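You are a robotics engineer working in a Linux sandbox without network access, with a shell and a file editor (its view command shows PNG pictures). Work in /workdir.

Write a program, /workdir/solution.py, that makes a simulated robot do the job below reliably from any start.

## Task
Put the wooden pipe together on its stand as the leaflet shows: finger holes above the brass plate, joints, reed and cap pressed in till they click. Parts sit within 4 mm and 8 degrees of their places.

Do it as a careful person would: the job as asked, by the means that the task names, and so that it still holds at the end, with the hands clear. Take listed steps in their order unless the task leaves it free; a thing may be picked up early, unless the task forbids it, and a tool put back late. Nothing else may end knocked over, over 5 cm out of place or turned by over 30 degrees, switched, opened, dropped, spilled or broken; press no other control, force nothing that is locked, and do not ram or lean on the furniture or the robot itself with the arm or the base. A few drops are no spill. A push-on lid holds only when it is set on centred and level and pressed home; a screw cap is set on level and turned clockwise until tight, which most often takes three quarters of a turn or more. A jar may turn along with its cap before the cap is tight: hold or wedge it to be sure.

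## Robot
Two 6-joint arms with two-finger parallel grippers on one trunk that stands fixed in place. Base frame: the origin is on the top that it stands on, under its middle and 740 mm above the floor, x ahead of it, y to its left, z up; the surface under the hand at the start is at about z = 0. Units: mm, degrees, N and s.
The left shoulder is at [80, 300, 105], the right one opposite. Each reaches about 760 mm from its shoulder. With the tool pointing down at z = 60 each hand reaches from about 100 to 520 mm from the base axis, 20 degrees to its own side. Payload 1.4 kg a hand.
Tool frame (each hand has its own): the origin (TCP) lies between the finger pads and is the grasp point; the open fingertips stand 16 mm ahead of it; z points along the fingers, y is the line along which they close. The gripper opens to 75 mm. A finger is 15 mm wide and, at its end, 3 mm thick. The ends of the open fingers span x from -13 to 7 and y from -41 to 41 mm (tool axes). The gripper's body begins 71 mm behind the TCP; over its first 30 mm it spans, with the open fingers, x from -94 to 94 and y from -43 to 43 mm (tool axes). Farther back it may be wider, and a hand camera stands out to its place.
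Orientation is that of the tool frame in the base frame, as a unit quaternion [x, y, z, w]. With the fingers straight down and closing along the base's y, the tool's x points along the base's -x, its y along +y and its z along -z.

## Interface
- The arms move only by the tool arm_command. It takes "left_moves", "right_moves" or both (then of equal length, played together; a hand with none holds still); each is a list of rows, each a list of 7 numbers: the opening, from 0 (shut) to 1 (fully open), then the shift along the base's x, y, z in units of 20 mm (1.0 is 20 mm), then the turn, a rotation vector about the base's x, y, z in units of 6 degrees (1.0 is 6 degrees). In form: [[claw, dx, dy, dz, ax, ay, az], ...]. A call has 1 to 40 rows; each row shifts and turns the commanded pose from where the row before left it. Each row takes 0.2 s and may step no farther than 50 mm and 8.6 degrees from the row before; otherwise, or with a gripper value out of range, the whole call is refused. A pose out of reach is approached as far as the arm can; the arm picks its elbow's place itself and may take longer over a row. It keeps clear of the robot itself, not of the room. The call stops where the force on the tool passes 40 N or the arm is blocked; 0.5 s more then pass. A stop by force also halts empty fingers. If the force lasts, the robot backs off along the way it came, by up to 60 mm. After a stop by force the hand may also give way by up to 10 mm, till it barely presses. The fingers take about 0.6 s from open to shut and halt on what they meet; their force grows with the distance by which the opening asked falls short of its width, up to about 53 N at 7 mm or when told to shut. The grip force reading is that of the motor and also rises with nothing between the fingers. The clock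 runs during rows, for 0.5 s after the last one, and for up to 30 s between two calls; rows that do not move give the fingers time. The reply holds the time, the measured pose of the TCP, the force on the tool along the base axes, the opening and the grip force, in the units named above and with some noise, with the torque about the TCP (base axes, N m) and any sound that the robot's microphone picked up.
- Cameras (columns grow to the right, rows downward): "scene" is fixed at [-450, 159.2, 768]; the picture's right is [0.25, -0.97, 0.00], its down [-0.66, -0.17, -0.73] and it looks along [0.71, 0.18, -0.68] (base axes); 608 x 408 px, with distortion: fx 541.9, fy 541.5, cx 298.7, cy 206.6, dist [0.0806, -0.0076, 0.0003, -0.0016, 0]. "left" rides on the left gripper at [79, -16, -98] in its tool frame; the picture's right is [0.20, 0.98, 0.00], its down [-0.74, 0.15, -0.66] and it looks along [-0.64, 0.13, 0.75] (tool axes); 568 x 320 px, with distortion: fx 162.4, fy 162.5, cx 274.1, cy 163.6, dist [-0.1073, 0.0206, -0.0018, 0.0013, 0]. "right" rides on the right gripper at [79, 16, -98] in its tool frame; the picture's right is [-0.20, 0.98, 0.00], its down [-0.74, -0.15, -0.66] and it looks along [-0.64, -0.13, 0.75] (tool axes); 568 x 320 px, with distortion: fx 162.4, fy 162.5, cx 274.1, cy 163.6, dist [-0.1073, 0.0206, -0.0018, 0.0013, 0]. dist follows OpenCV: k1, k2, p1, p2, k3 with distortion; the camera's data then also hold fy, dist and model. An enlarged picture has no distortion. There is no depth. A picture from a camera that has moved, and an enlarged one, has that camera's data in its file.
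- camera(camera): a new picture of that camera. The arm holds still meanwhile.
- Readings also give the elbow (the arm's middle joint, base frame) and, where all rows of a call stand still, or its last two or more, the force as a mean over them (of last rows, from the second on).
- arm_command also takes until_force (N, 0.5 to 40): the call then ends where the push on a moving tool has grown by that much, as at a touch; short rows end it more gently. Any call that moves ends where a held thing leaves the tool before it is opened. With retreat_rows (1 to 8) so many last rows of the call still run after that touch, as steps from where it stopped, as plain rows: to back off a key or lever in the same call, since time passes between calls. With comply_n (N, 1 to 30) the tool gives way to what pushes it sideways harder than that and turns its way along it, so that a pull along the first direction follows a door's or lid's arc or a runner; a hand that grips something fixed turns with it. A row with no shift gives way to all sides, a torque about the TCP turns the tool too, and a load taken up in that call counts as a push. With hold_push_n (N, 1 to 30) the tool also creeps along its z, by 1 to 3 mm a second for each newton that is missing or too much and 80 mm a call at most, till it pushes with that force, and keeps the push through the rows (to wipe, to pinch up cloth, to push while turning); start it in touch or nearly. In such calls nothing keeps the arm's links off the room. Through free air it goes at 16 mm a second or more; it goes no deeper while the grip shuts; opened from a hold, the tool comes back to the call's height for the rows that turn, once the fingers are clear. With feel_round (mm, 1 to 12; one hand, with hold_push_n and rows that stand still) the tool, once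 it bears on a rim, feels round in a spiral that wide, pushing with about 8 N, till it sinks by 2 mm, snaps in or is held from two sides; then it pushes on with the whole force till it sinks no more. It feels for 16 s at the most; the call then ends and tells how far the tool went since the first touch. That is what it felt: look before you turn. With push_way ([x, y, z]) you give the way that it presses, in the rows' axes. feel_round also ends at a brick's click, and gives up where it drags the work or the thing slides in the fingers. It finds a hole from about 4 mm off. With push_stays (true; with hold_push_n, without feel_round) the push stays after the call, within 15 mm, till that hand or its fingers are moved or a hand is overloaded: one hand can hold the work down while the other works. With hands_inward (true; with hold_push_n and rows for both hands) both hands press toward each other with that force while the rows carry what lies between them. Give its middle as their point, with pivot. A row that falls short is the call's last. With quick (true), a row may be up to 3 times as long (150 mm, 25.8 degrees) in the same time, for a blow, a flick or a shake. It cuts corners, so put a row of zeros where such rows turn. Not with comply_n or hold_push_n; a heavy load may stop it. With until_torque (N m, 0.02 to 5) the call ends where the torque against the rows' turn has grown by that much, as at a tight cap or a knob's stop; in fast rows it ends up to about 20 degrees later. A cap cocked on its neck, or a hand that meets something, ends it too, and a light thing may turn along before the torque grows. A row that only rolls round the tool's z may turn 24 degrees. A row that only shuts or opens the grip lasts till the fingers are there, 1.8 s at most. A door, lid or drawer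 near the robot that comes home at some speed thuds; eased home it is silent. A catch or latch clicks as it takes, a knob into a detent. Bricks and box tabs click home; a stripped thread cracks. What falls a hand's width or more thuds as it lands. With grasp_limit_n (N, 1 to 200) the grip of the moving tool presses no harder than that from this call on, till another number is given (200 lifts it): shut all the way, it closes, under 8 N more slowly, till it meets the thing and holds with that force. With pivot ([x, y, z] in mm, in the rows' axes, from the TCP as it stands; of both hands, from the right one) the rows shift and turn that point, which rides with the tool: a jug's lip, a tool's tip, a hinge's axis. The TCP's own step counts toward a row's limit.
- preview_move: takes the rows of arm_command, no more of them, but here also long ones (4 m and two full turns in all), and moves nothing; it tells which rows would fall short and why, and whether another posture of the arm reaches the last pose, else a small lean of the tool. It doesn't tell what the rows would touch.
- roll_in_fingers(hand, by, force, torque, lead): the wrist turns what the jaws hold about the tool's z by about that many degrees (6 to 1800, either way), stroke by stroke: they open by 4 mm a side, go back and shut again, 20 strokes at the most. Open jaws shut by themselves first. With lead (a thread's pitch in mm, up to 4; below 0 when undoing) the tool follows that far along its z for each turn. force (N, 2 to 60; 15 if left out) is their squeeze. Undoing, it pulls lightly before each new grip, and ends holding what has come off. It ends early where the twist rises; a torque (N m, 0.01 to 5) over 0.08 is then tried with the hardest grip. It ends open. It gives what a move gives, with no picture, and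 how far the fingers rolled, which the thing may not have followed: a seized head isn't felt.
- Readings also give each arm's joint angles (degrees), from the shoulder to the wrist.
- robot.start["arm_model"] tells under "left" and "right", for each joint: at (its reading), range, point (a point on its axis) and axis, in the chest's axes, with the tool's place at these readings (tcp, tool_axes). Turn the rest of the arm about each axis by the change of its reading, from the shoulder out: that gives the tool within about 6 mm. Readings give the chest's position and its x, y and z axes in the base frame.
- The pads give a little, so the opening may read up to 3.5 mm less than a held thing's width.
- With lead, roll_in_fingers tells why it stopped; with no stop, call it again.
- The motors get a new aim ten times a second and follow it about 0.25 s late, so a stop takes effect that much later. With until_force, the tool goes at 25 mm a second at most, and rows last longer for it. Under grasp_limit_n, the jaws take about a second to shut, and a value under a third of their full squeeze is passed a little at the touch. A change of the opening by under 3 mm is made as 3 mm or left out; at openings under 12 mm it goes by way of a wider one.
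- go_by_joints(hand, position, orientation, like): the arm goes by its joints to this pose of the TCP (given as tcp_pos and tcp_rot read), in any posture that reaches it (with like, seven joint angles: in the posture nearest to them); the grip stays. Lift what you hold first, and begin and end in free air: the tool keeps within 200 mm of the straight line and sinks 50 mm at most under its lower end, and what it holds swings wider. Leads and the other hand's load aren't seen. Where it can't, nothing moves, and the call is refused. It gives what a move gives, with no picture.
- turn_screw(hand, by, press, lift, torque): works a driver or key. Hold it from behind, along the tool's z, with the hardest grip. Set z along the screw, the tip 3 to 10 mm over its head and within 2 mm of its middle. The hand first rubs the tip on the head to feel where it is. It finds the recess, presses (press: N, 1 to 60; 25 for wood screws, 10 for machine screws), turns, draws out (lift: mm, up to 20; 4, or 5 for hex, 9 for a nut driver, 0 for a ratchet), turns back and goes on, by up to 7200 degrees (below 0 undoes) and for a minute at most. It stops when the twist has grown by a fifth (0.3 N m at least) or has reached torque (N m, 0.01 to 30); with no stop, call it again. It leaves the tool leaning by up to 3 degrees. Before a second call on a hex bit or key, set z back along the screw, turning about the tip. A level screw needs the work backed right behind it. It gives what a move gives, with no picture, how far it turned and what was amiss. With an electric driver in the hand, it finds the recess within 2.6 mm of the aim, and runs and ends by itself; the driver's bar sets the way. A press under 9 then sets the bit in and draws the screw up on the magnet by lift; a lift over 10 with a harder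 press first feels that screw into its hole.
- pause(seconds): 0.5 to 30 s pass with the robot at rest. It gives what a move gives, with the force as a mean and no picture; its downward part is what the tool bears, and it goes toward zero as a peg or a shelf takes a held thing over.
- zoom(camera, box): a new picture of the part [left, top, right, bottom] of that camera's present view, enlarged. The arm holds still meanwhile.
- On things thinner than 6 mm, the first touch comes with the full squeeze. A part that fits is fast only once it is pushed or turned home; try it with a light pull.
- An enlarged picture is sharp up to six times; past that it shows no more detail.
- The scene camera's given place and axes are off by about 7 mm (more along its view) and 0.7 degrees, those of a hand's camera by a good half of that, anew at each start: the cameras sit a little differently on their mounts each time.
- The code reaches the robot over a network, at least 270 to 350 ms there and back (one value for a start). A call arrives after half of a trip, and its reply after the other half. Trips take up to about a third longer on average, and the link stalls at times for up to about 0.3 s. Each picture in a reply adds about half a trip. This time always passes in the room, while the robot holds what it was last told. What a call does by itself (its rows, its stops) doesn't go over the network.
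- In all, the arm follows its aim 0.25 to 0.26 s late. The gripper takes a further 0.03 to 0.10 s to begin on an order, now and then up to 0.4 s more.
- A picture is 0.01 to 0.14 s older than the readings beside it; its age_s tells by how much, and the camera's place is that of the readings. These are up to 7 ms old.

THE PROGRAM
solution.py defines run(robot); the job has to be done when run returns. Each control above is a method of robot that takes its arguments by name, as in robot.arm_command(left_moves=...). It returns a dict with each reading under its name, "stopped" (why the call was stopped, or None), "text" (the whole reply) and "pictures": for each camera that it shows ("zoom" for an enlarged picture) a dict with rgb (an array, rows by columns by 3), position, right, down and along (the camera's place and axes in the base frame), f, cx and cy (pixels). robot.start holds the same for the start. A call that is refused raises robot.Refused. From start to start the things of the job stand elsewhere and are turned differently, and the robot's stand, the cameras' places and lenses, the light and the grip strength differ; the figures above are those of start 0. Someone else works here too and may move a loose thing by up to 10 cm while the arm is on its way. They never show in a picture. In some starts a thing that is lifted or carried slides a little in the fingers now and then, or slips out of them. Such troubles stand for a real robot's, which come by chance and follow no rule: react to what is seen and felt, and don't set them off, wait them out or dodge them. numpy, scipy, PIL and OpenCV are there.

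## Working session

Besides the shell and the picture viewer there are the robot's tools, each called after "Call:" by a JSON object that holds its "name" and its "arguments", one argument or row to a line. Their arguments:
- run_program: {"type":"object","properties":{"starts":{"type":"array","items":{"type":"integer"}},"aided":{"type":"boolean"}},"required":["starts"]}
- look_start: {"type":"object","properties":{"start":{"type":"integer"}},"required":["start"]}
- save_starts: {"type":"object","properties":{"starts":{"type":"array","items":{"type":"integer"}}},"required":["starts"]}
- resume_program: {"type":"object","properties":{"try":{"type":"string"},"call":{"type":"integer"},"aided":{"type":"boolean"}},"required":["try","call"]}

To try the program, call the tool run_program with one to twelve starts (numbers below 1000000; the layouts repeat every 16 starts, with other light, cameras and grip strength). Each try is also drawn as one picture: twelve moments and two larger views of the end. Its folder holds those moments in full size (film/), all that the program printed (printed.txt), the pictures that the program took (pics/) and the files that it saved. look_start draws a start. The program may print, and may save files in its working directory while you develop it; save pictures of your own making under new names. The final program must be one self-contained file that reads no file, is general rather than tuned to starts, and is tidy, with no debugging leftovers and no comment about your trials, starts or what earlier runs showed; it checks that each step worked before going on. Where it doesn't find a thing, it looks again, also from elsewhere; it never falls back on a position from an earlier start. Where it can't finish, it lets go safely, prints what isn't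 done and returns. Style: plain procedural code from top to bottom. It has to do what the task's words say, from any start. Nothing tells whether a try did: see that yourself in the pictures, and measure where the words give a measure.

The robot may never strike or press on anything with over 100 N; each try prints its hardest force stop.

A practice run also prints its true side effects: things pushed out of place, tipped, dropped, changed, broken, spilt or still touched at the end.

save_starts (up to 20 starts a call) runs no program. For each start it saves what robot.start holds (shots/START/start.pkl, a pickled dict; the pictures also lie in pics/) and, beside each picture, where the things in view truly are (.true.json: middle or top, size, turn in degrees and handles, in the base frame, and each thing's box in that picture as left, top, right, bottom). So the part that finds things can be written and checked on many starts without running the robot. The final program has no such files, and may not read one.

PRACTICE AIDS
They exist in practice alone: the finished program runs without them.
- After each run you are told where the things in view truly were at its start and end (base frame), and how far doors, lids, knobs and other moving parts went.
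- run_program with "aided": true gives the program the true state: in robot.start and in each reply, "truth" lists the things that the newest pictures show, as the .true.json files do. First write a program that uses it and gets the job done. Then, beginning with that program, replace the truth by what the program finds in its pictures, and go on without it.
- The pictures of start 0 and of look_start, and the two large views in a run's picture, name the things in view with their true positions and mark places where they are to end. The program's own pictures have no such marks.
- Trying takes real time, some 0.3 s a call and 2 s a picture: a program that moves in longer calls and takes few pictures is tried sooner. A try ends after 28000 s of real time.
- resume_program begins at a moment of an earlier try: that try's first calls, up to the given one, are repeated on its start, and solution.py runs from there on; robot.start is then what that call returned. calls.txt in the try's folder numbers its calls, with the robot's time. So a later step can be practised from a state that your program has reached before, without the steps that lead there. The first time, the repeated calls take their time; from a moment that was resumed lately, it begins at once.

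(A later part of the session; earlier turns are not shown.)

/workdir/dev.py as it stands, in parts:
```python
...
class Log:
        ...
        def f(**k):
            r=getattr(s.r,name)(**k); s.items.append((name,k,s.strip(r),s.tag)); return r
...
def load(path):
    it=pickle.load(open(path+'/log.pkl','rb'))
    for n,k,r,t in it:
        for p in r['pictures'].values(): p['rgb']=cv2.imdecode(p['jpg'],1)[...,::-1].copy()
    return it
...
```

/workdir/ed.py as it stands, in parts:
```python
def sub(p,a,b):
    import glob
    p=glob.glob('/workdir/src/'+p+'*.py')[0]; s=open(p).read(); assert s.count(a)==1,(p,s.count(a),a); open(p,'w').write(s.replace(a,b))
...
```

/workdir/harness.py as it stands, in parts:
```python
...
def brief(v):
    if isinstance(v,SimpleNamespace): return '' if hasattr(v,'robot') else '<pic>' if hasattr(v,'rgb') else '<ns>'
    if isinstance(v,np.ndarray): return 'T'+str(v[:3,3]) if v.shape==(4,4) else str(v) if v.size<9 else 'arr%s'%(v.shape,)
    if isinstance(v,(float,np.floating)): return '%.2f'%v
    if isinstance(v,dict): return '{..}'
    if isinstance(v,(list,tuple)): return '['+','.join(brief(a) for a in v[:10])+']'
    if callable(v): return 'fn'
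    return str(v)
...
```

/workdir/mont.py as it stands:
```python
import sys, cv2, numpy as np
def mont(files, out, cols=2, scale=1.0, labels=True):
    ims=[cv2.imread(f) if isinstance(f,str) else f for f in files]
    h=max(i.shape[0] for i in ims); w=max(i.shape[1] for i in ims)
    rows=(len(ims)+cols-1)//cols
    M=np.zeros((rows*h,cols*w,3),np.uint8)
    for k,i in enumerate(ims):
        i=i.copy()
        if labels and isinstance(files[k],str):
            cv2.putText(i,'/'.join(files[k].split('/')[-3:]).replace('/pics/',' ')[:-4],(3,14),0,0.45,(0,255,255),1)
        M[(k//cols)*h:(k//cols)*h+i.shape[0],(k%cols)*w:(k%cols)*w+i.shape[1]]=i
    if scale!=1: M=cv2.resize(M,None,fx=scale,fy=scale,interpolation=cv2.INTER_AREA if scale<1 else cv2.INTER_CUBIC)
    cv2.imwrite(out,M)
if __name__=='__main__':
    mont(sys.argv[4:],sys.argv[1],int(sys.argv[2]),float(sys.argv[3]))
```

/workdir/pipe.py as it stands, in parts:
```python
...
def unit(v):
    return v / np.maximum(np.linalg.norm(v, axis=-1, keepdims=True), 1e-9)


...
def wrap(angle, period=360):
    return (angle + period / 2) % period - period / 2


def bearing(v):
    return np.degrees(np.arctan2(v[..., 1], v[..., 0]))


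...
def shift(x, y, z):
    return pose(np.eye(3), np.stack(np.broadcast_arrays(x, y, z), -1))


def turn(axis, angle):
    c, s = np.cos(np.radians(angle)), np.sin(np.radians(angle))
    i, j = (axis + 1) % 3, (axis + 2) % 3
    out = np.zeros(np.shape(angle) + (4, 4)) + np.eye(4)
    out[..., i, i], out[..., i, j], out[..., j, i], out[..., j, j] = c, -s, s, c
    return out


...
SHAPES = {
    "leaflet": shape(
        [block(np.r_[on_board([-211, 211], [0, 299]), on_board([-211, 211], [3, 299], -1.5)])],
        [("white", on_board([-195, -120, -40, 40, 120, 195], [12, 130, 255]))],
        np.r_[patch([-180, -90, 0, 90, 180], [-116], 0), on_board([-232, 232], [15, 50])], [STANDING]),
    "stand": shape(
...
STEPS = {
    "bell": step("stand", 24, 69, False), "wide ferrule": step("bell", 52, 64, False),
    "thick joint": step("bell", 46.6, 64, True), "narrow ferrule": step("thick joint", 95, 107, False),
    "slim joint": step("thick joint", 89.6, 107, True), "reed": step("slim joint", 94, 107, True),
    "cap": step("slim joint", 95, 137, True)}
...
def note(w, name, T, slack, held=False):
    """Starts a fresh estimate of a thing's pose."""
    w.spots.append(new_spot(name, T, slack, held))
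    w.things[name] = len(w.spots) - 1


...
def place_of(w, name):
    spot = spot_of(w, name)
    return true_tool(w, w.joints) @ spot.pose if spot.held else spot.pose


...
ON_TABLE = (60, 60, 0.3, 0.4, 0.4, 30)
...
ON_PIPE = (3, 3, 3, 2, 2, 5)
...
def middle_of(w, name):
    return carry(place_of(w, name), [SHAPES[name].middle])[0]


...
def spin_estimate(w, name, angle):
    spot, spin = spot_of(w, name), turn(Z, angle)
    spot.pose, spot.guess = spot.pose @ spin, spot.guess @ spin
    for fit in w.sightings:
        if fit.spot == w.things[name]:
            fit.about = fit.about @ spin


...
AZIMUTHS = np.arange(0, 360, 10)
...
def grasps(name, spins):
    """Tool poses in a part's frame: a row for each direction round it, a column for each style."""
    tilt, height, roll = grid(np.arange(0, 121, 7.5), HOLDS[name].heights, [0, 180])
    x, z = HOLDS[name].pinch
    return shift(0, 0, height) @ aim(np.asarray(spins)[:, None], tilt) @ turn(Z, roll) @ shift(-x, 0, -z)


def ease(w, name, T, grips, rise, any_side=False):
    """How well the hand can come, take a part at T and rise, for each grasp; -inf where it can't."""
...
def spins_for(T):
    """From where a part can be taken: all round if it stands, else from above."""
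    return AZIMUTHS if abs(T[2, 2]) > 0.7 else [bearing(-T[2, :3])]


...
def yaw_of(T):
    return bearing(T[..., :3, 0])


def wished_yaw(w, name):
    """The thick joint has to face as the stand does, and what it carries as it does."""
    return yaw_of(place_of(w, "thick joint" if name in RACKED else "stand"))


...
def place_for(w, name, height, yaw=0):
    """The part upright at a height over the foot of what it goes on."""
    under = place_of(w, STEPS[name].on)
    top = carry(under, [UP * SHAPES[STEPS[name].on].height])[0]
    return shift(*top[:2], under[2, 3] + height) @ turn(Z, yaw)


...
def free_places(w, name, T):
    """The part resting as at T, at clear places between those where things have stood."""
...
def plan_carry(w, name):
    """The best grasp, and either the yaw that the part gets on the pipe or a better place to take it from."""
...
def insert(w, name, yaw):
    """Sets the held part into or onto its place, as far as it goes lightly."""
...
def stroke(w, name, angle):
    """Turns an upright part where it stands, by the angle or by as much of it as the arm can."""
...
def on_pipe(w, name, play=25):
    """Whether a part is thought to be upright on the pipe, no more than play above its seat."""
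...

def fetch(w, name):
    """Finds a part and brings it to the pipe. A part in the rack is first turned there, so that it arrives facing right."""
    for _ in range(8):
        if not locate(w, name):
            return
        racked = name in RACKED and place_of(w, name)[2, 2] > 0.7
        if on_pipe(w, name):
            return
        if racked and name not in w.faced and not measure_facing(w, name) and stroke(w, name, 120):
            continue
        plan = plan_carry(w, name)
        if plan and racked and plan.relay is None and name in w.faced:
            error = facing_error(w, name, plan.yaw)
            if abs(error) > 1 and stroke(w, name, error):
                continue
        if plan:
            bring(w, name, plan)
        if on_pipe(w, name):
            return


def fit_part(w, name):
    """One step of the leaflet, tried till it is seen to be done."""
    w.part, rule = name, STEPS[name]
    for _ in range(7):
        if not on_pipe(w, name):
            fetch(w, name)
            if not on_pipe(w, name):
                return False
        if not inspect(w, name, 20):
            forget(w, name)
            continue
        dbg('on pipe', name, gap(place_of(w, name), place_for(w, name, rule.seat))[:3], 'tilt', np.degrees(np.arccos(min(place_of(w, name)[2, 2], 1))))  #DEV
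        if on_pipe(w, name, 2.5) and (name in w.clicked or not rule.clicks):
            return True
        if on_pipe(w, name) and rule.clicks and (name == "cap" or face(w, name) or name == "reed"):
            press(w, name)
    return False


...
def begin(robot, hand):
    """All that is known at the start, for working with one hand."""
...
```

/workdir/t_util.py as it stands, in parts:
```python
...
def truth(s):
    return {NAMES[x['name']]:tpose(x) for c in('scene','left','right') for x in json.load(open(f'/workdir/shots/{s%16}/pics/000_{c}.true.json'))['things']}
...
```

```bash
cd /workdir && cat harness.py t_base.py t_plan.py t_map.py solution.py ed.py; cat show.py | head -80
```

```text
"development harness: traces pipe.py, logs replies, keeps snapshots and checkpoints"
import sys,pickle,time,copy,traceback,os
import numpy as np, cv2
import pipe as P
from dev import Log
from types import SimpleNamespace
np.set_printoptions(suppress=True,linewidth=250,precision=1,floatmode='fixed')
cv2.setNumThreads(1)
NAMES={'pipe stand':'stand','joint rack':'rack','pipe bell':'bell','wide ferrule':'wide ferrule','narrow ferrule':'narrow ferrule','thick pipe joint':'thick joint','slim pipe joint':'slim joint','cane reed':'reed','reed cap':'cap','leaflet':'leaflet'}
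def tpose(t): return P.shift(*t['centre'])@P.turn(2,t['yaw'])@P.turn(1,t['tilt'])@P.shift(0,0,-t['size'][2]/2)
def brief(v):
    if isinstance(v,SimpleNamespace): return '' if hasattr(v,'robot') else '<pic>' if hasattr(v,'rgb') else '<ns>'
    if isinstance(v,np.ndarray): return 'T'+str(v[:3,3]) if v.shape==(4,4) else str(v) if v.size<9 else 'arr%s'%(v.shape,)
    if isinstance(v,(float,np.floating)): return '%.2f'%v
    if isinstance(v,dict): return '{..}'
    if isinstance(v,(list,tuple)): return '['+','.join(brief(a) for a in v[:10])+']'
    if callable(v): return 'fn'
    return str(v)
class H:
    def __init__(s,robot,traced,quiet=(),checkpoints=(),base=0):
        s.R=Log(robot); s.f=open('trace.txt','w'); s.depth=0; s.snaps={}; s.w=None; s.base=base; s.t0=time.process_time(); P.dbg=s.dbg; s.known={}
        for n in traced: s.trace(n,n in quiet,n in checkpoints)
        for n in('observe','discover'): s.snap(n)
        pic=P.picture
        def picture(w,*a,**k):
            p=pic(w,*a,**k); p.index=len(s.R.items)-1; s.shot(w,p); return p
        P.picture=picture
    def now(s): return next((r['t'] for n,k,r,t in s.R.items[::-1] if 't' in r),0)
    def dbg(s,*a): print('%4d %6.1f '%(s.base+len(s.R.items)-1,s.now())+'  '*s.depth+' '.join(brief(v) for v in a),file=s.f,flush=True)
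    def trace(s,name,quiet,check):
        f=getattr(P,name)
        def g(*a,**k):
            if a and isinstance(a[0],SimpleNamespace) and hasattr(a[0],'robot'): s.w=a[0]
            if check: s.check(s.w,name)
            args=','.join(x for x in [brief(v) for v in a]+['%s=%s'%(n,brief(v)) for n,v in k.items()] if x)
            if not quiet: s.dbg(name+'('+args+')')
            s.depth+=1
            try: r=f(*a,**k)
            finally: s.depth-=1
            if quiet: s.dbg(name+'('+args+')','->',r)
            elif r is not None: s.dbg(' ->',r)
            return r
        setattr(P,name,g)
    def shot(s,w,p):
        s.snaps[p.index]=SimpleNamespace(**{k:v for k,v in vars(w).items() if k not in('robot','sightings','spots','things','random','lenses')},things={n:i for i,n in enumerate(w.things)},spots=[copy.copy(P.spot_of(w,n)) for n in w.things],sightings=[])
    def snap(s,name):
        f=getattr(P,name)
        def g(w,pic,*a,**k):
            r=f(w,pic,*a,**k); s.shot(w,pic); return r
        setattr(P,name,g)
    def check(s,w,tag=''):
        n=s.base+len(s.R.items)-1; r=w.robot; w.robot=None; pickle.dump(w,open('w_%d.pkl'%n,'wb')); w.robot=r; s.dbg('CHECKPOINT',n,tag)
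    def truth(s):
        for n,k,r,t in s.R.items:
            for x in r.get('truth') or []: s.known[NAMES[x['name']]]=tpose(x)
        return s.known
    def compare(s,w):
        tr=s.truth(); names=[n for n in w.things if n in tr and n not in('leaflet',)]
        if len(names)<2: return
        a=np.array([P.carry(P.place_of(w,n),[P.SHAPES[n].middle])[0] for n in names]); b=np.array([P.carry(tr[n],[P.SHAPES[n].middle])[0] for n in names])
        ok=np.linalg.norm(a-b,axis=1)<50
        if ok.sum()<2: ok[:]=True
        u,v=a[ok]-a[ok].mean(0),b[ok]-b[ok].mean(0); ang=np.degrees(np.arctan2((u[:,0]*v[:,1]-u[:,1]*v[:,0]).sum(),(u[:,:2]*v[:,:2]).sum()))
        A=P.shift(*b[ok].mean(0)[:2],0)@P.turn(2,ang)@P.shift(*-a[ok].mean(0)[:2],0); out=[]
        for n in P.SHAPES:
            if n not in w.things: out.append(n[:5]+' MISSING'); continue
            if n not in tr: continue
            T=A@P.place_of(w,n); m=[P.SHAPES[n].middle]; d=P.carry(T,m)[0]-P.carry(tr[n],m)[0]
            out.append('%s %.1f/%.1f t%.0f'%(n[:5],np.linalg.norm(d[:2]),d[2],np.degrees(np.arccos(np.clip(T[:3,2]@tr[n][:3,2],-1,1))))+(' y%.0f'%P.gap(T,tr[n])[5] if n in('stand','rack','leaflet','reed') else ''))
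        s.dbg('VS TRUTH','|'.join(out)); return '|'.join(out)
    def close(s):
        s.dbg('END cpu %.0f'%(time.process_time()-s.t0)); s.R.save(); pickle.dump(s.snaps,open('snaps.pkl','wb'))
def resume(path,call,h):
    w=pickle.load(open('/workdir/runs/%s/w_%d.pkl'%(path,call),'rb')); w.robot=h.R; h.w=w; h.base=call; return w
import re,glob,sys
def build(out='pipe.py',final=False):
    s=''.join(open(f).read().rstrip('\n')+'\n\n\n' for f in sorted(glob.glob('/workdir/src/*.py')))
    if final: s=''.join(l for l in s.splitlines(True) if not l.rstrip().endswith('#DEV'))
    else: s+='def dbg(*a): pass\n'
    open('/workdir/'+out,'w').write(s.rstrip('\n')+'\n')
if __name__=='__main__':
    build()
    if 'final' in sys.argv: build('solution.py',True)
"plans for all layouts from true places"
from t_util import *
from harness import brief
import pipe,time
from multiprocessing import Pool
def work(s):
    out=[]; pipe.dbg=lambda *a: out.append(' '.join(brief(v) for v in a[1 if a[0]=='plan' else 0:-3 if a[0]=='plan' else None]))
    st=pickle.load(open(f'shots/{s}/start.pkl','rb')); st.setdefault('text',''); tr=truth(s); w=begin(SimpleNamespace(start=st),'left' if tr['stand'][1,3]>0 else 'right'); w.floor,w.margin=0,15
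    if 'reed' not in tr: tr['reed']=tr['rack']@shift(58,0,11)
    if 'leaflet' not in tr: tr['leaflet']={12:shift(591,79,0)@turn(Z,-140),15:shift(540,-70,0)@turn(Z,-45)}[s]
    if 'cap' not in tr: tr['cap']=shift(230,-300,0)@SHAPES['cap'].rests[0]
    for n,T in tr.items(): note(w,n,T,ON_TABLE)
    w.table=np.array([middle_of(w,n)[:2] for n in w.things if n!='leaflet']); w.faced={'reed','slim joint'}
    for n,r in STEPS.items():
        p=plan_carry(w,n); note(w,n,place_for(w,n,r.seat,yaw_of(tr['stand'])),ON_PIPE)
    return s,out
if __name__=='__main__':
    t=time.time()
    with Pool(2) as pool: R=pool.map(work,range(16))
    for s,o in R:
        print(s,' '.join('%s:%s/t%s/r%s'%(l[:4],l.split(' pick')[0].split()[-1],l.split('tilt ')[1].split('.')[0],l.split('roll ')[1].split()[0]) if 'pick' in l else l for l in o))
    print(time.time()-t)
from t_util import *
import pipe
def setup(s):
    st=pickle.load(open(f'shots/{s}/start.pkl','rb')); st.setdefault('text',''); tr=truth(s); w=begin(SimpleNamespace(start=st),'left' if tr['stand'][1,3]>0 else 'right'); w.floor,w.margin=0,15
    for n,T in tr.items(): note(w,n,T,ON_TABLE)
    return w,tr
def table(w,n,T,rise,h,roll=0):
    az0=bearing(T[:3,3]-w.base[:3,3]); g=grasps(n,az0+np.arange(-150,151,10)-yaw_of(T)).reshape(31,-1,len(STEPS[n].heights),2,4,4)[:,:13,h,roll]
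    tools=T@g; J=joints_for(w,np.array([tools,tools@shift(0,0,-45),shift(0,0,rise)@tools])); pl=leeway(J).min(0)
    Jf=np.nan_to_num(J); gaps=np.reshape(clearance(w,Jf.reshape(-1,6),STEPS[n].width+16),(2,3,31,13)).min(1); lim=np.minimum(Jf-LOW,HIGH-Jf).min(0).argmin(-1)
    return [''.join('#' if pl[i,j]>3 and gaps[1,i,j]>3 else ('c' if gaps[1,i,j]<-8 else '+') if pl[i,j]>3 else '.' if pl[i,j]<-90 else str(lim[i,j]+1) for i in range(31)) for j in range(13)]
if __name__=='__main__':
  for s in map(int,sys.argv[1:]):
    w,tr=setup(s); cols=[]
    for n,r in STEPS.items():
        T=place_for(w,n,r.seat); note(w,n,T,ON_PIPE)
        if n in('thick joint','reed','cap'): cols+=[table(w,n,T,r.entry-r.seat+20,-1,k) for k in ((0,1) if n!='reed' else (0,))]
    print(s,'thick r0, thick r180, reed, cap r0, cap r180')
    for j in range(13): print('%3d'%(j*7.5),*[c[j] for c in cols],sep=' | ')
import sys; sys.path.insert(0,'/workdir')
from harness import *
TR='survey search calibrate make_room fit_part fetch locate inspect bring take line_up insert set_down leave_on_pipe measure_facing stroke face press'.split(); Q='go_look travel observe'.split()
def run(robot):
    h=H(robot,TR+Q,quiet=Q,checkpoints=['fit_part','face','press','make_room'])
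    try: h.check(P.run(h.R))
    except Exception: h.dbg(traceback.format_exc()); print(traceback.format_exc()[-400:])
    h.close()
def sub(p,a,b):
    import glob
    p=glob.glob('/workdir/src/'+p+'*.py')[0]; s=open(p).read(); assert s.count(a)==1,(p,s.count(a),a); open(p,'w').write(s.replace(a,b))
def func(p,name,new):
    "replace a top-level function"
    import glob,re
    p=glob.glob('/workdir/src/'+p+'*.py')[0]; s=open(p).read().rstrip('\n')+'\n'; m=re.search(r'^def '+name+r'\(.*?(?=^\S|\Z)',s,re.S|re.M); assert m,name
    s=s[:m.start()]+(new.strip('\n')+'\n\n\n' if new.strip() else '')+s[m.end():]; open(p,'w').write(s.rstrip('\n')+'\n')
"python3 show.py RUN i j k ... : overlays of the pictures with these call numbers (a-b: range)"
from t_util import *
def shots(run):
    it=load('runs/'+run); sn=pickle.load(open(f'runs/{run}/snaps.pkl','rb')); return it,sn
def get(it,sn,i):
    w=sn[i]; return w,read_picture(w,it[i][2]['pictures']['zoom'],it[i][1]['camera']!='scene')
if __name__=='__main__':
    run=sys.argv[1]; it,sn=shots(run); opt=dict(a.split('=') for a in sys.argv[2:] if '=' in a); base=int(open(f'runs/{run}/trace.txt').readline().split()[0]) if 'rel' in opt else 0
    want=[]
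    for a in sys.argv[2:]:
        if '=' not in a: lo,hi=(a.split('-')*2)[:2]; want+=[i for i in sorted(sn) if int(lo)<=i+base<=int(hi)]
    ims=[]; k=float(opt.get('k',1))
    for i in want or sorted(sn):
        w,pic=get(it,sn,i); im=draw(w,pic,[] if 'raw' in opt else None,k=max(k,1),c=(0,255,0),balls='balls' in opt); im=cv2.resize(im,None,fx=320*max(k,1)/im.shape[0],fy=320*max(k,1)/im.shape[0],interpolation=cv2.INTER_AREA); im=cv2.copyMakeBorder(im,0,0,0,max(0,int(568*max(k,1))-im.shape[1]),0)
        cv2.putText(im,str(i+base),(5,25),0,.9,(0,0,255),2); ims.append(im)
    mont(ims,'tmp/m.png',int(opt.get('c',3)),min(k,1))
```

View /workdir/start0/pics/000_scene.png

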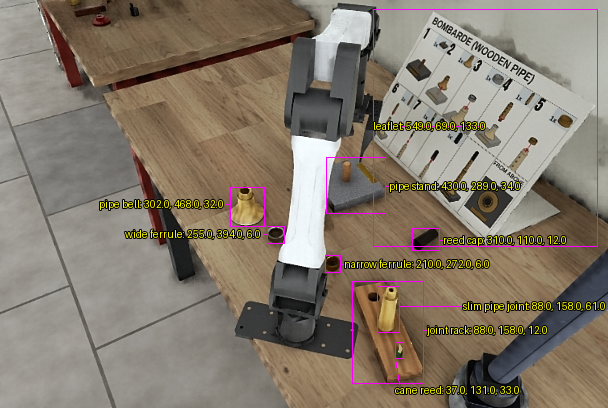

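```bash
cd /workdir && python3 t_base.py && OMP_NUM_THREADS=1 python3 t_plan.py; ls runs; cat t_util.py
```

```text
0 bell:-3.14/t15/r0 wide:-0.94/t15/r0 thic:-3.96/t90/r0 narr:-1.47/t30/r0 slim:-3.98/t37/r0 reed:-4.83/t45/r0 cap :-3.00/t90/r0
1 bell:-3.26/t22/r0 wide:-0.89/t30/r0 thic:-1.52/t90/r0 narr:-inf/t0/r0 relay -2.76 T[ 328.7  245.1    0.0] slim:-2.87/t45/r0 reed:-4.15/t52/r0 cap :-3.51/t75/r0
2 bell:-3.06/t52/r0 wide:-1.14/t37/r0 thic:-2.16/t60/r0 narr:-1.17/t30/r0 slim:-2.87/t52/r0 reed:-5.11/t52/r0 cap :-5.59/t75/r180
3 bell:-3.31/t15/r0 wide:-1.26/t15/r0 thic:-inf/t0/r0 relay -inf None narr:-inf/t0/r0 relay -3.68 T[ 313.2 -218.8    0.0] slim:-3.35/t45/r0 reed:-inf/t0/r0 relay -inf None cap :-inf/t0/r0 relay -inf None
4 bell:-3.25/t22/r0 wide:-0.84/t22/r0 thic:-2.53/t67/r180 narr:-1.26/t30/r0 slim:-3.87/t30/r0 reed:-inf/t0/r0 relay -inf None cap :-3.26/t90/r0
5 bell:-3.22/t15/r0 wide:-1.37/t22/r0 thic:-6.37/t82/r180 narr:-1.89/t37/r0 slim:-2.96/t52/r0 reed:-6.49/t52/r0 cap :-inf/t0/r0 relay -8.74 T[ 395.8 -306.0   12.1]
6 bell:-3.24/t22/r0 wide:-1.31/t15/r0 thic:-1.79/t90/r0 narr:-3.04/t30/r0 slim:-2.45/t60/r0 reed:-3.00/t52/r0 cap :-3.36/t75/r0
7 bell:-3.09/t15/r0 wide:-0.84/t15/r0 thic:-1.94/t60/r0 narr:-1.11/t30/r0 slim:-2.30/t67/r0 reed:-inf/t0/r0 relay -inf None cap :-3.07/t90/r0
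8 bell:-3.12/t15/r0 wide:-1.05/t15/r0 thic:-2.38/t75/r0 narr:-1.27/t30/r0 slim:-1.71/t60/r0 reed:-4.20/t52/r0 cap :-inf/t0/r0 relay -5.29 T[ 276.3 -126.1   12.1]
9 bell:-3.15/t15/r0 wide:-1.74/t7/r0 thic:-2.16/t67/r0 narr:-1.64/t30/r0 slim:-2.37/t60/r0 reed:-4.32/t52/r0 cap :-inf/t0/r0 relay -inf None
10 bell:-3.17/t15/r0 wide:-0.95/t15/r0 thic:-inf/t0/r0 relay -3.40 T[ 279.3 -337.2   16.4] narr:-1.45/t30/r0 slim:-1.95/t52/r0 reed:-2.95/t52/r0 cap :-3.10/t90/r0
11 bell:-3.11/t15/r0 wide:-0.88/t15/r0 thic:-4.04/t52/r180 narr:-2.37/t22/r0 slim:-1.19/t60/r0 reed:-4.85/t52/r0 cap :-inf/t0/r0 relay -5.28 T[ 311.7 -471.9   12.1]
12 bell:-3.20/t52/r0 wide:-0.98/t15/r0 thic:-1.63/t67/r0 narr:-1.36/t30/r0 slim:-1.90/t60/r0 reed:-3.03/t45/r0 cap :-4.61/t90/r0
13 bell:-3.24/t15/r0 wide:-1.15/t15/r0 thic:-inf/t0/r0 relay -5.19 T[ 377.7 -402.0   16.4] narr:-2.48/t30/r0 slim:-2.24/t45/r0 reed:-6.86/t52/r0 cap :-inf/t0/r0 relay -9.58 T[ 308.2 -242.0   12.1]
14 bell:-3.33/t15/r0 wide:-0.92/t15/r0 thic:-2.17/t75/r0 narr:-5.05/t30/r180 slim:-2.58/t60/r0 reed:-3.78/t52/r0 cap :-3.20/t90/r0
15 bell:-3.09/t15/r0 wide:-0.95/t15/r0 thic:-inf/t0/r0 relay -3.35 T[ 290.1 -365.3   16.4] narr:-3.85/t22/r0 slim:-1.76/t60/r0 reed:-2.94/t45/r0 cap :-3.01/t90/r0
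25.569098949432373
002_start0
003_start0
004_start12
004_start15
004_start4
004_start8
005_start0
005_start1
005_start10
005_start13
005_start14
005_start2
005_start3
005_start4
005_start6
005_start7
005_start8
005_start9
006_start10
006_start12
007_start11
007_start12
007_start2
007_start7
008_start4
008_start8
009_start3
009_start4
009_start7
009_start8
010_start8
011_start8
012_start8
import sys,pickle,json; sys.path.insert(0,'/workdir')
import numpy as np, cv2
import pipe as P
from pipe import *
from dev import load
from mont import mont
np.set_printoptions(suppress=True,linewidth=220,precision=1,sign=' ',floatmode='fixed')
cv2.setNumThreads(1)
NAMES={'pipe stand':'stand','joint rack':'rack','pipe bell':'bell','wide ferrule':'wide ferrule','narrow ferrule':'narrow ferrule','thick pipe joint':'thick joint','slim pipe joint':'slim joint','cane reed':'reed','reed cap':'cap','leaflet':'leaflet'}
def tpose(t):
    n=NAMES[t['name']]; return shift(*t['centre'])@turn(Z,t['yaw'])@turn(Y,t['tilt'])@shift(0,0,-t['size'][2]/2)
def truth(s):
    return {NAMES[x['name']]:tpose(x) for c in('scene','left','right') for x in json.load(open(f'/workdir/shots/{s%16}/pics/000_{c}.true.json'))['things']}
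def cpose(p): return pose(Rotation.from_matrix(np.array([p['right'],p['down'],p['along']]).T).as_matrix(),p['position'])
def rpose(r,h): return pose(Rotation.from_quat(r[h+'_tcp_rot']).as_matrix(),r[h+'_tcp_pos'])
def world(start,h):
    side=1 if h=='left' else -1; w=SimpleNamespace(hand=h,side=side,base=shift(60,300*side,105),errors=ERRORS.copy(),spread=np.diag(ERROR_SPREAD**2),spots=[],things={},sightings=[],opening=75,idle=np.zeros((0,4)))
    w.mount=inverse(rpose(start,h))@cpose(start['pictures'][h]); w.scene=cpose(start['pictures']['scene']); w.joints=solve_joints(rpose(start,h),w.base); return w
def dots(im,uv,c,k=1,r=.7):
    for a,b in (uv+.5)*k-.5:
        if abs(a)<1e4 and abs(b)<1e4: cv2.circle(im,(int(a*16),int(b*16)),int(r*16),c,-1,cv2.LINE_AA,4)
def draw(w,pic,names=None,k=1,balls=False,im=None,seen=None,c=(255,0,0)):
    if im is None: im=cv2.resize(pic.rgb[...,::-1],None,fx=k,fy=k,interpolation=cv2.INTER_CUBIC)
    C=camera_of(w,pic.joints,pic.by_hand)
    for n in (w.things if names is None else names):
        S=expect(w,pic,spot_of(w,n))[0] if seen is None else seen
        pts,d,sh=shown_edges(w,pic,n,S); dots(im,pixels(pic,carry(S,pts)),c,k)
    if balls:
        B=robot_balls(w,pic.joints,pic.opening); c=carry(inverse(C),B[:,:3])
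        for p,uv,r in zip(c,pixels(pic,c),B[:,3]):
            if p[2]>r+10: cv2.circle(im,tuple(int(v*k) for v in uv),int(k*r*pic.focal/p[2]),(0,255,0),1,cv2.LINE_AA)
    return im
```

```bash
cd /workdir && cat > t_reed.py <<'E'
from t_util import *
import pipe
def world_of(s):
    st=pickle.load(open(f'shots/{s}/start.pkl','rb')); st.setdefault('text',''); tr=truth(s); w=begin(SimpleNamespace(start=st),'left' if tr['stand'][1,3]>0 else 'right'); w.floor,w.margin=0,15
    if 'reed' not in tr: tr['reed']=tr['rack']@shift(58,0,11)
    if 'leaflet' not in tr: tr['leaflet']={12:shift(591,79,0)@turn(Z,-140),15:shift(540,-70,0)@turn(Z,-45)}[s]
    if 'cap' not in tr: tr['cap']=shift(230,-300,0)@SHAPES['cap'].rests[0]
    d=tr['stand'][:3,3]-w.base[:3,3]; d[2]=0
    if np.linalg.norm(d)<235: tr['stand']=shift(*42*unit(d))@tr['stand']
    for n,T in tr.items(): note(w,n,T,ON_TABLE)
    w.table=np.array([middle_of(w,n)[:2] for n in w.things if n!='leaflet']); w.faced={'reed','slim joint'}
    return w,tr
if __name__=='__main__':
  for s in range(16):
    w,tr=world_of(s)
    for n,r in list(STEPS.items())[:5]: note(w,n,place_for(w,n,r.seat,yaw_of(tr['stand'])),ON_PIPE)
    T=tr['reed']; g=grasps('reed',AZIMUTHS); f=lambda a:' '.join('%4.1f'%-v if np.isfinite(v) else '   .' for v in a)
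    S=place_for(w,'reed',94,yaw_of(tr['stand']))
    print(s,'reed r %.0f'%np.hypot(*(T-w.base)[:2,3]),'stand r %.0f'%np.hypot(*(tr['stand']-w.base)[:2,3]), 'rack rel yaw %.0f'%wrap(yaw_of(tr['rack'])-bearing((T-w.base)[:3,3])))
    print('  take',f(ease(w,'reed',T,g,40).max(0).reshape(-1,2).max(1)[:13]),'| any',f(ease(w,'reed',T,g,40,True).max(0).reshape(-1,2).max(1)[:13]))
    print('  put ',f(ease(w,'reed',S,g,33).max(0).reshape(-1,2).max(1)[:13]),'| any',f(ease(w,'reed',S,g,33,True).max(0).reshape(-1,2).max(1)[:13]))
E
OMP_NUM_THREADS=1 python3 t_reed.py
```

```text
0 reed r 171 stand r 370 rack rel yaw -54
  take  1.0  1.0  0.9  0.9  1.0  1.2  1.4    .    .    .    .    .    . | any  1.0  1.0  0.9  0.9  1.0  1.2  1.4    .    .    .    .    .    .
  put     .    .    .    .    .  2.2  1.1  0.7  0.8  0.5  0.3  0.3  0.3 | any    .    .    .    .    .  2.1  1.0  0.7  0.7  0.4  0.3  0.2  0.2
1 reed r 247 stand r 439 rack rel yaw -35
  take  1.0  0.8  0.9  0.7  0.7  0.9  1.2  2.1    .    .    .    .    . | any  1.0  0.8  0.9  0.7  0.7  0.9  1.2  1.4    .    .    .    .    .
  put     .    .    .    .    .    .  1.4  0.8  0.8  0.5  0.4  0.3  0.3 | any    .    .    .    .    .    .  1.1  0.7  0.7  0.4  0.3  0.2  0.2
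2 reed r 226 stand r 415 rack rel yaw -61
  take    .  2.2  1.0  1.1  0.9  1.0  1.2  1.6    .    .    .    .    . | any  1.4  1.4  1.0  1.1  0.9  1.0  1.2  1.4    .    .    .    .    .
  put     .    .    .    .    .    .    .  1.4  1.2  0.8  0.8  0.8  0.9 | any    .    .    .    .    .    .  1.1  0.7  0.7  0.4  0.3  0.2  0.2
3 reed r 460 stand r 215 rack rel yaw 6
  take    .    .    .  0.5  0.5  0.6  1.0  1.1    .    .    .    .    . | any    .    .  1.5  0.5  0.5  0.6  1.0  1.0    .    .    .    .    .
  put     .    .    .    .    .    .  2.2  1.4  1.2  1.4  2.1    .    . | any    .    .    .    .    .    .  1.7  1.0  1.0  1.4  2.1    .    .
4 reed r 179 stand r 251 rack rel yaw -38
  take  0.7  0.7  0.7  0.7  0.8  0.9  1.2    .    .    .    .    .    . | any  0.7  0.7  0.7  0.7  0.8  0.9  1.2  2.4    .    .    .    .    .
  put     .    .    .    .    .    .    .    .    .    .    .    .    . | any    .    .    .    .    .    .  1.6  0.9  0.8  0.5  0.6  0.8  1.1
5 reed r 560 stand r 230 rack rel yaw -17
  take    .    .    .  2.5  2.3  3.0  0.7  0.9    .    .    .    .    . | any    .    .    .  2.4  2.3  2.9  0.7  0.9    .    .    .    .    .
  put     .    .    .    .    .    .  1.8  1.0  0.9  0.9  1.3  1.6  2.7 | any    .    .    .    .    .    .  1.8  1.0  0.9  0.8  1.2  1.6  2.7
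6 reed r 429 stand r 434 rack rel yaw -5
  take    .  0.9  0.6  0.5  0.5  0.6  0.7  1.0    .    .    .    .    . | any  2.0  0.9  0.6  0.5  0.5  0.6  0.7  1.0    .    .    .    .    .
  put     .    .    .    .    .    .  1.3  0.8  0.8  0.5  0.4  0.3  0.3 | any    .    .    .    .    .    .  1.1  0.7  0.7  0.4  0.3  0.2  0.2
7 reed r 521 stand r 303 rack rel yaw -30
  take    .    .  2.2  0.9  0.7  0.7  0.9  0.9    .    .    .    .    . | any    .    .  2.2  0.9  0.7  0.7  0.9  0.8    .    .    .    .    .
  put     .    .    .    .    .    .    .    .  2.2  1.5  1.2  1.7    . | any    .    .    .    .    .  2.2  1.2  0.8  0.8  0.5  0.3  0.3  0.4
8 reed r 410 stand r 246 rack rel yaw -15
  take  1.9  0.8  0.6  0.6  0.6  0.6  0.8  1.0    .    .    .    .    . | any  1.7  0.8  0.6  0.6  0.6  0.6  0.8  1.0    .    .    .    .    .
  put     .    .    .    .    .    .  1.3  0.8  0.7  0.6  0.6  0.9  1.3 | any    .    .    .    .    .    .  1.3  0.8  0.7  0.6  0.6  0.9  1.3
9 reed r 472 stand r 264 rack rel yaw -58
  take    .  1.4  1.2  0.9  0.8  0.8  1.0  1.0    .    .    .    .    . | any  3.0  1.4  1.2  0.9  0.8  0.8  0.9  0.8    .    .    .    .    .
  put     .    .    .    .    .    .  1.4  0.9  0.9  0.5  0.5  0.6  0.7 | any    .    .    .    .    .    .  1.4  0.8  0.8  0.5  0.5  0.6  0.7
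10 reed r 519 stand r 356 rack rel yaw -15
  take    .    .    .  0.7  0.6  0.6  0.8  1.0    .    .    .    .    . | any    .    .  2.5  0.7  0.6  0.6  0.8  0.9    .    .    .    .    .
  put     .    .    .    .    .  2.0  1.1  0.7  0.8  0.4  0.3  0.2  0.3 | any    .    .    .    .    .  2.0  1.1  0.7  0.7  0.4  0.3  0.2  0.2
11 reed r 505 stand r 253 rack rel yaw -19
  take    .  2.6  1.8  0.7  0.6  0.7  0.9  1.2    .    .    .    .    . | any    .  2.5  1.8  0.7  0.6  0.7  0.9  1.2    .    .    .    .    .
  put     .    .    .    .    .    .  1.7  1.1  1.0  0.7  0.6  0.8  1.1 | any    .    .    .    .    .    .  1.4  0.9  0.8  0.5  0.5  0.8  1.0
12 reed r 295 stand r 322 rack rel yaw -40
  take  0.7  0.6  0.6  0.6  0.7  0.8  1.0  1.3    .    .    .    .    . | any  0.7  0.6  0.6  0.6  0.7  0.8  1.0  1.2    .    .    .    .    .
  put     .    .    .    .    .  1.5  0.7  0.5  0.4  0.4  0.4  0.4  0.4 | any    .    .    .    .    .  1.5  0.7  0.5  0.4  0.4  0.4  0.4  0.4
13 reed r 567 stand r 226 rack rel yaw -28
  take    .    .    .    .    .  1.0  0.9  0.8    .    .    .    .    . | any    .    .    .    .  2.1  1.0  0.9  0.8    .    .    .    .    .
  put     .    .    .    .    .    .  1.6  1.0  0.8  0.9  1.3  2.0    . | any    .    .    .    .    .    .  1.5  1.0  0.8  0.9  1.3  2.0    .
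14 reed r 334 stand r 280 rack rel yaw -16
  take  0.9  0.6  0.6  0.5  0.6  0.6  0.8  1.1    .    .    .    .    . | any  0.9  0.6  0.6  0.5  0.6  0.6  0.8  1.1    .    .    .    .    .
  put     .    .    .    .    .    .  1.6  1.0  1.0  0.7  0.5  0.5  0.6 | any    .    .    .    .    .  2.3  1.2  0.8  0.7  0.5  0.4  0.5  0.6
15 reed r 503 stand r 320 rack rel yaw -41
  take    .  2.1  1.8  0.8  0.7  0.7  0.9  0.8    .    .    .    .    . | any    .  2.1  1.8  0.8  0.7  0.7  0.9  0.8    .    .    .    .    .
  put     .    .    .    .    .  1.5  0.7  0.5  0.4  0.3  0.4  0.4  0.4 | any    .    .    .    .    .  1.5  0.7  0.5  0.4  0.3  0.4  0.4  0.4
```

```bash
cd /workdir && cat > t_plan.py <<'E'
"plans for all layouts from true places"
from t_reed import *
from harness import brief
import pipe,time
from multiprocessing import Pool
def work(s):
    out=[]; pipe.dbg=lambda *a: out.append(' '.join(brief(v) for v in a[1 if a[0]=='plan' else 0:-3 if a[0]=='plan' else None]))
    w,tr=world_of(s); yaw=yaw_of(tr['stand'])
    for n,r in STEPS.items():
        if n=='reed':
            a=wrap(bearing(tr['stand'][:3,3]-w.base[:3,3])-yaw,180); out.append('a%.0f'%a)
            if abs(a)>45: spin_estimate(w,'thick joint',a-25*np.sign(a))
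        p=plan_carry(w,n)
        if p and p.relay is not None: note(w,n,p.relay,ON_TABLE); plan_carry(w,n)
        note(w,n,place_for(w,n,r.seat,yaw),ON_PIPE)
    return s,out
if __name__=='__main__':
    t=time.time()
    with Pool(2) as pool: R=pool.map(work,range(16))
    for s,o in R:
        print(s,' '.join('%s:%s/t%s/r%s'%(l[:4],l.split(' pick')[0].split()[-1],l.split('tilt ')[1].split('.')[0],l.split('roll ')[1].split()[0]) if 'pick' in l else l[:11] for l in o))
    print(time.time()-t)
E
OMP_NUM_THREADS=1 python3 t_plan.py
```

```text
0 bell:-3.14/t15/r0 wide:-0.94/t15/r0 thic:-3.96/t90/r0 narr:-1.47/t30/r0 slim:-3.98/t37/r0 a-42 reed:-4.83/t45/r0 cap :-3.00/t90/r0
1 bell:-3.26/t22/r0 wide:-0.89/t30/r0 thic:-1.52/t90/r0 narr:-inf/t0/r0 relay -2.76 narr:-1.23/t30/r0 slim:-2.87/t45/r0 a-51 reed:-3.69/t45/r0 cap :-3.51/t75/r0
2 bell:-3.06/t52/r0 wide:-1.14/t37/r0 thic:-2.16/t60/r0 narr:-1.17/t30/r0 slim:-2.87/t52/r0 a-78 reed:-4.25/t52/r0 cap :-5.59/t75/r180
3 bell:-3.14/t15/r0 wide:-1.05/t15/r0 thic:-2.26/t67/r0 narr:-inf/t0/r0 relay -3.28 narr:-1.51/t30/r0 slim:-2.73/t60/r0 a50 reed:-4.53/t52/r0 cap :-4.60/t75/r0
4 bell:-3.25/t22/r0 wide:-0.84/t22/r0 thic:-2.53/t67/r180 narr:-1.26/t30/r0 slim:-3.87/t30/r0 a85 reed:-5.49/t45/r0 cap :-3.26/t90/r0
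5 bell:-3.12/t15/r0 wide:-1.19/t22/r0 thic:-3.09/t67/r180 narr:-1.58/t30/r0 slim:-2.22/t60/r0 a-31 reed:-4.37/t52/r0 cap :-inf/t0/r0 relay -5.67 cap :-3.66/t67/r0
6 bell:-3.24/t22/r0 wide:-1.31/t15/r0 thic:-1.79/t90/r0 narr:-3.04/t30/r0 slim:-2.45/t60/r0 a52 reed:-2.87/t52/r0 cap :-3.36/t75/r0
7 bell:-3.09/t15/r0 wide:-0.84/t15/r0 thic:-1.94/t60/r0 narr:-1.11/t30/r0 slim:-2.30/t67/r0 a81 reed:-2.83/t52/r0 cap :-3.07/t90/r0
8 bell:-3.12/t15/r0 wide:-1.05/t15/r0 thic:-2.38/t75/r0 narr:-1.27/t30/r0 slim:-1.71/t60/r0 a-15 reed:-4.20/t52/r0 cap :-inf/t0/r0 relay -5.29 cap :-3.26/t90/r0
9 bell:-3.11/t15/r0 wide:-1.70/t7/r0 thic:-2.00/t67/r0 narr:-1.46/t30/r0 slim:-2.30/t60/r0 a37 reed:-3.32/t52/r0 cap :-inf/t0/r0 relay -inf 
10 bell:-3.17/t15/r0 wide:-0.95/t15/r0 thic:-inf/t0/r0 relay -3.40 thic:-1.60/t75/r0 narr:-1.45/t30/r0 slim:-1.95/t52/r0 a-40 reed:-2.95/t52/r0 cap :-3.10/t90/r0
11 bell:-3.11/t15/r0 wide:-0.88/t15/r0 thic:-4.04/t52/r180 narr:-2.37/t22/r0 slim:-1.19/t60/r0 a53 reed:-4.26/t52/r0 cap :-inf/t0/r0 relay -5.28 cap :-3.21/t90/r0
12 bell:-3.20/t52/r0 wide:-0.98/t15/r0 thic:-1.63/t67/r0 narr:-1.36/t30/r0 slim:-1.90/t60/r0 a6 reed:-3.03/t45/r0 cap :-4.61/t90/r0
13 bell:-3.13/t15/r0 wide:-0.97/t15/r0 thic:-3.46/t82/r0 narr:-2.10/t22/r0 slim:-1.49/t60/r0 a19 reed:-4.41/t52/r0 cap :-5.09/t82/r0
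14 bell:-3.33/t15/r0 wide:-0.92/t15/r0 thic:-2.17/t75/r0 narr:-5.05/t30/r180 slim:-2.58/t60/r0 a-55 reed:-3.50/t52/r0 cap :-3.20/t90/r0
15 bell:-3.09/t15/r0 wide:-0.95/t15/r0 thic:-inf/t0/r0 relay -3.35 thic:-1.62/t67/r0 narr:-3.85/t22/r0 slim:-1.76/t60/r0 a-3 reed:-2.94/t45/r0 cap :-3.01/t90/r0
21.089924573898315
```

```bash
cd /workdir && cat > tmp/a.py <<'E'
import sys; sys.path.insert(0,'/workdir')
from t_reed import *
f=lambda a:' '.join('%4.1f'%-v if np.isfinite(v) else '   .' for v in a)
for s in (9,5,8,2):
    w,tr=world_of(s)
    for n,r in list(STEPS.items())[:6]: note(w,n,place_for(w,n,r.seat,yaw_of(tr['stand'])),ON_PIPE)
    T=tr['cap']; g=grasps('cap',spins_for(T)); S=place_for(w,'cap',95)
    print(s,{n:(tr[n][:2,3]-w.base[:2,3]).round() for n in('cap','rack','stand','leaflet')},'axis',bearing(T[:3,2]), 'r %.0f'%np.hypot(*(T-w.base)[:2,3]))
    for roll in(0,1):
        print(' take',roll,f(ease(w,'cap',T,g,40).reshape(-1,2,2)[:,:,roll].max(1)))
        print(' put ',roll,f(ease(w,'cap',S,grasps('cap',AZIMUTHS),62).max(0).reshape(-1,2,2)[:,:,roll].max(1)))
    print(len(free_places(w,'cap',T)))
E
OMP_NUM_THREADS=1 python3 tmp/a.py
```

```text
9 {'cap': array([ 144.0,    0.0]), 'rack': array([436.0, -82.0]), 'stand': array([ 258.0,   55.0]), 'leaflet': array([ 440.0,  177.0])} axis 0.0 r 144
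 take 0    .    .    .    .    .    .    .    .    .    .    .    .    .    .    .    .    .
 put  0    .    .    .    .    .    .  1.4  0.8  0.5  0.4  0.4  0.5  0.7  0.8  1.2  1.8    .
 take 1    .    .    .    .    .    .    .    .    .    .    .    .    .    .    .    .    .
 put  1    .    .    .    .    .    .    .    .    .    .    .    .    .    .    .    .    .
149
5 {'cap': array([380.0, -28.0]), 'rack': array([ 466.0, -194.0]), 'stand': array([ 198.0, -116.0]), 'leaflet': array([ 439.0,  218.0])} axis 160.0 r 381
 take 0    .    .    .    .    .    .    .    .    .    .    .    .    .    .    .    .    .
 put  0    .    .    .    .    .    .  1.7  0.9  0.6  0.6  0.9  1.3  1.7  2.3  2.5    .    .
 take 1    .    .    .    .    .    .    .    .    .    .  1.5  1.2  1.1  1.8    .    .    .
 put  1    .    .    .    .    .    .    .    .    .    .    .    .    .    .    .    .    .
175
8 {'cap': array([ 277.0, -286.0]), 'rack': array([ 319.0, -153.0]), 'stand': array([ 239.0,   57.0]), 'leaflet': array([ 500.0,  237.0])} axis 156.0 r 398
 take 0    .    .    .    .    .    .    .    .    .    .    .    .    .    .    .    .    .
 put  0    .    .    .    .    .    .  1.6  0.8  0.5  0.4  0.6  0.7  0.9  1.1  1.5    .    .
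 take 1    .    .    .    .    .    .    .    .    .    .  1.5  1.2  1.1  2.0    .    .    .
 put  1    .    .    .    .    .    .    .    .    .    .    .    .    .    .    .    .    .
70
2 {'cap': array([ 179.0,  113.0]), 'rack': array([  75.0, -190.0]), 'stand': array([ 328.0,  254.0]), 'leaflet': array([ 393.0, -239.0])} axis -126.0 r 212
 take 0    .    .    .    .    .    .    .    .    .    .    .    .    .    .    .    .    .
 put  0    .    .    .    .    .    .  1.6  0.6  0.4  0.4  0.3  0.3  0.3  0.3  0.4  0.6    .
 take 1    .    .    .    .    .    .    .    .    .    .  1.6  1.2  0.9  1.3  1.7  2.2  2.8
 put  1    .    .    .    .    .    .    .    .    .  1.9    .    .    .    .    .    .    .
229
```

```bash
cd /workdir && python3 - <<'E'
from ed import *
sub('m_','''def fetch(w, name):''','''def turn_for_reed(w):
    """Turns the pipe on its peg, if need be, so that the fingers can bring the reed to it by its flat sides."""
    angle = wrap(bearing(place_of(w, "stand")[:3, 3] - w.base[:3, 3]) - wished_yaw(w, "reed"), 180)
    if abs(angle) > 60:
        stroke(w, "slim joint", angle - 35 * np.sign(angle))


def fetch(w, name):''')
sub('m_','''        if not on_pipe(w, name):
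            fetch(w, name)
''','''        if not on_pipe(w, name):
            if name == "reed":
                turn_for_reed(w)
            fetch(w, name)
''')
E
python3 t_base.py; cat dev.py; cat solution.py
```

```text
"development helpers: logging wrapper round the robot and simple moves"
import numpy as np, pickle, time, cv2
from kin import *
class Log:
    def __init__(s,robot):
        s.r=robot; s.start=robot.start; s.Refused=robot.Refused; s.items=[('start',{},s.strip(robot.start),'')]; s.tag=''; s.n=0
    def strip(s,r):
        o={k:v for k,v in r.items() if k not in('pictures','text')}
        o['pictures']={k:{**{a:b for a,b in p.items() if a!='rgb'},'jpg':cv2.imencode('.jpg',p['rgb'][...,::-1],[1,97,cv2.IMWRITE_JPEG_SAMPLING_FACTOR,cv2.IMWRITE_JPEG_SAMPLING_FACTOR_444])[1]} for k,p in r.get('pictures',{}).items()}
        o['text']=r.get('text')
        return o
    def __getattr__(s,name):
        def f(**k):
            r=getattr(s.r,name)(**k); s.items.append((name,k,s.strip(r),s.tag)); return r
        return f
    def save(s): pickle.dump(s.items,open('log.pkl','wb'))
def load(path):
    it=pickle.load(open(path+'/log.pkl','rb'))
    for n,k,r,t in it:
        for p in r['pictures'].values(): p['rgb']=cv2.imdecode(p['jpg'],1)[...,::-1].copy()
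    return it
def rd(r,h): return pose(Rot.from_quat(r[h+'_tcp_rot']).as_matrix(),r[h+'_tcp_pos'])
def project(p,X):
    d=np.atleast_2d(X)-p['position']; z=d@p['along']; x=d@p['right']/z; y=d@p['down']/z
    if 'dist' in p:
        k1,k2,p1,p2,k3=p['dist']; r2=x*x+y*y; g=1+r2*(k1+r2*(k2+r2*k3))
        x,y=x*g+2*p1*x*y+p2*(r2+2*x*x),y*g+p1*(r2+2*y*y)+2*p2*x*y
    return np.c_[p['f']*x+p['cx'],p.get('fy',p['f'])*y+p['cy']]
class Arm:
    def __init__(s,robot,h):
        s.R=robot; s.h=h; s.side=1 if h=='left' else -1; s.last=robot.start; s.cmd=rd(s.last,h); s.claw=1
    def rows(s,Ts,**k):
        rows=[]
        for T in Ts:
            dp=T[:3,3]-s.cmd[:3,3]; dr=Rot.from_matrix(T[:3,:3]@s.cmd[:3,:3].T).as_rotvec(degrees=True)
            n=int(max(1,np.ceil(max(np.linalg.norm(dp)/k.get('step',45),np.linalg.norm(dr)/8))))
            rows+=[[s.claw,*map(float,dp/n/20),*map(float,dr/n/6)]]*n; s.cmd=T.copy()
        k.pop('step',0)
        for i in range(0,len(rows),40):
            s.last=s.R.arm_command(**{s.h+'_moves':rows[i:i+40]},**k)
            if s.last['stopped']: print('STOP',s.last['stopped']); break
        return s.last
    def joints(s,T):
        a=ik(s.cmd,s.side); b=ik(T,s.side); n=int(np.abs(b-a).max()/6)+1
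        return s.rows([fk(a+(b-a)*(i+1)/n,s.side) for i in range(n)])
    def err(s):
        T=rd(s.last,s.h); return (T[:3,3]-s.cmd[:3,3]).round(1), Rot.from_matrix(T[:3,:3]@s.cmd[:3,:3].T).as_rotvec(degrees=True).round(1)
import sys; sys.path.insert(0,'/workdir')
from harness import *
TR='survey search calibrate make_room fit_part fetch locate inspect bring take line_up insert set_down leave_on_pipe measure_facing stroke face press'.split(); Q='go_look travel observe'.split()
def run(robot):
    h=H(robot,TR+Q,quiet=Q,checkpoints=['fit_part','face','press','make_room'])
    try: h.check(P.run(h.R))
    except Exception: h.dbg(traceback.format_exc()); print(traceback.format_exc()[-400:])
    h.close()
```

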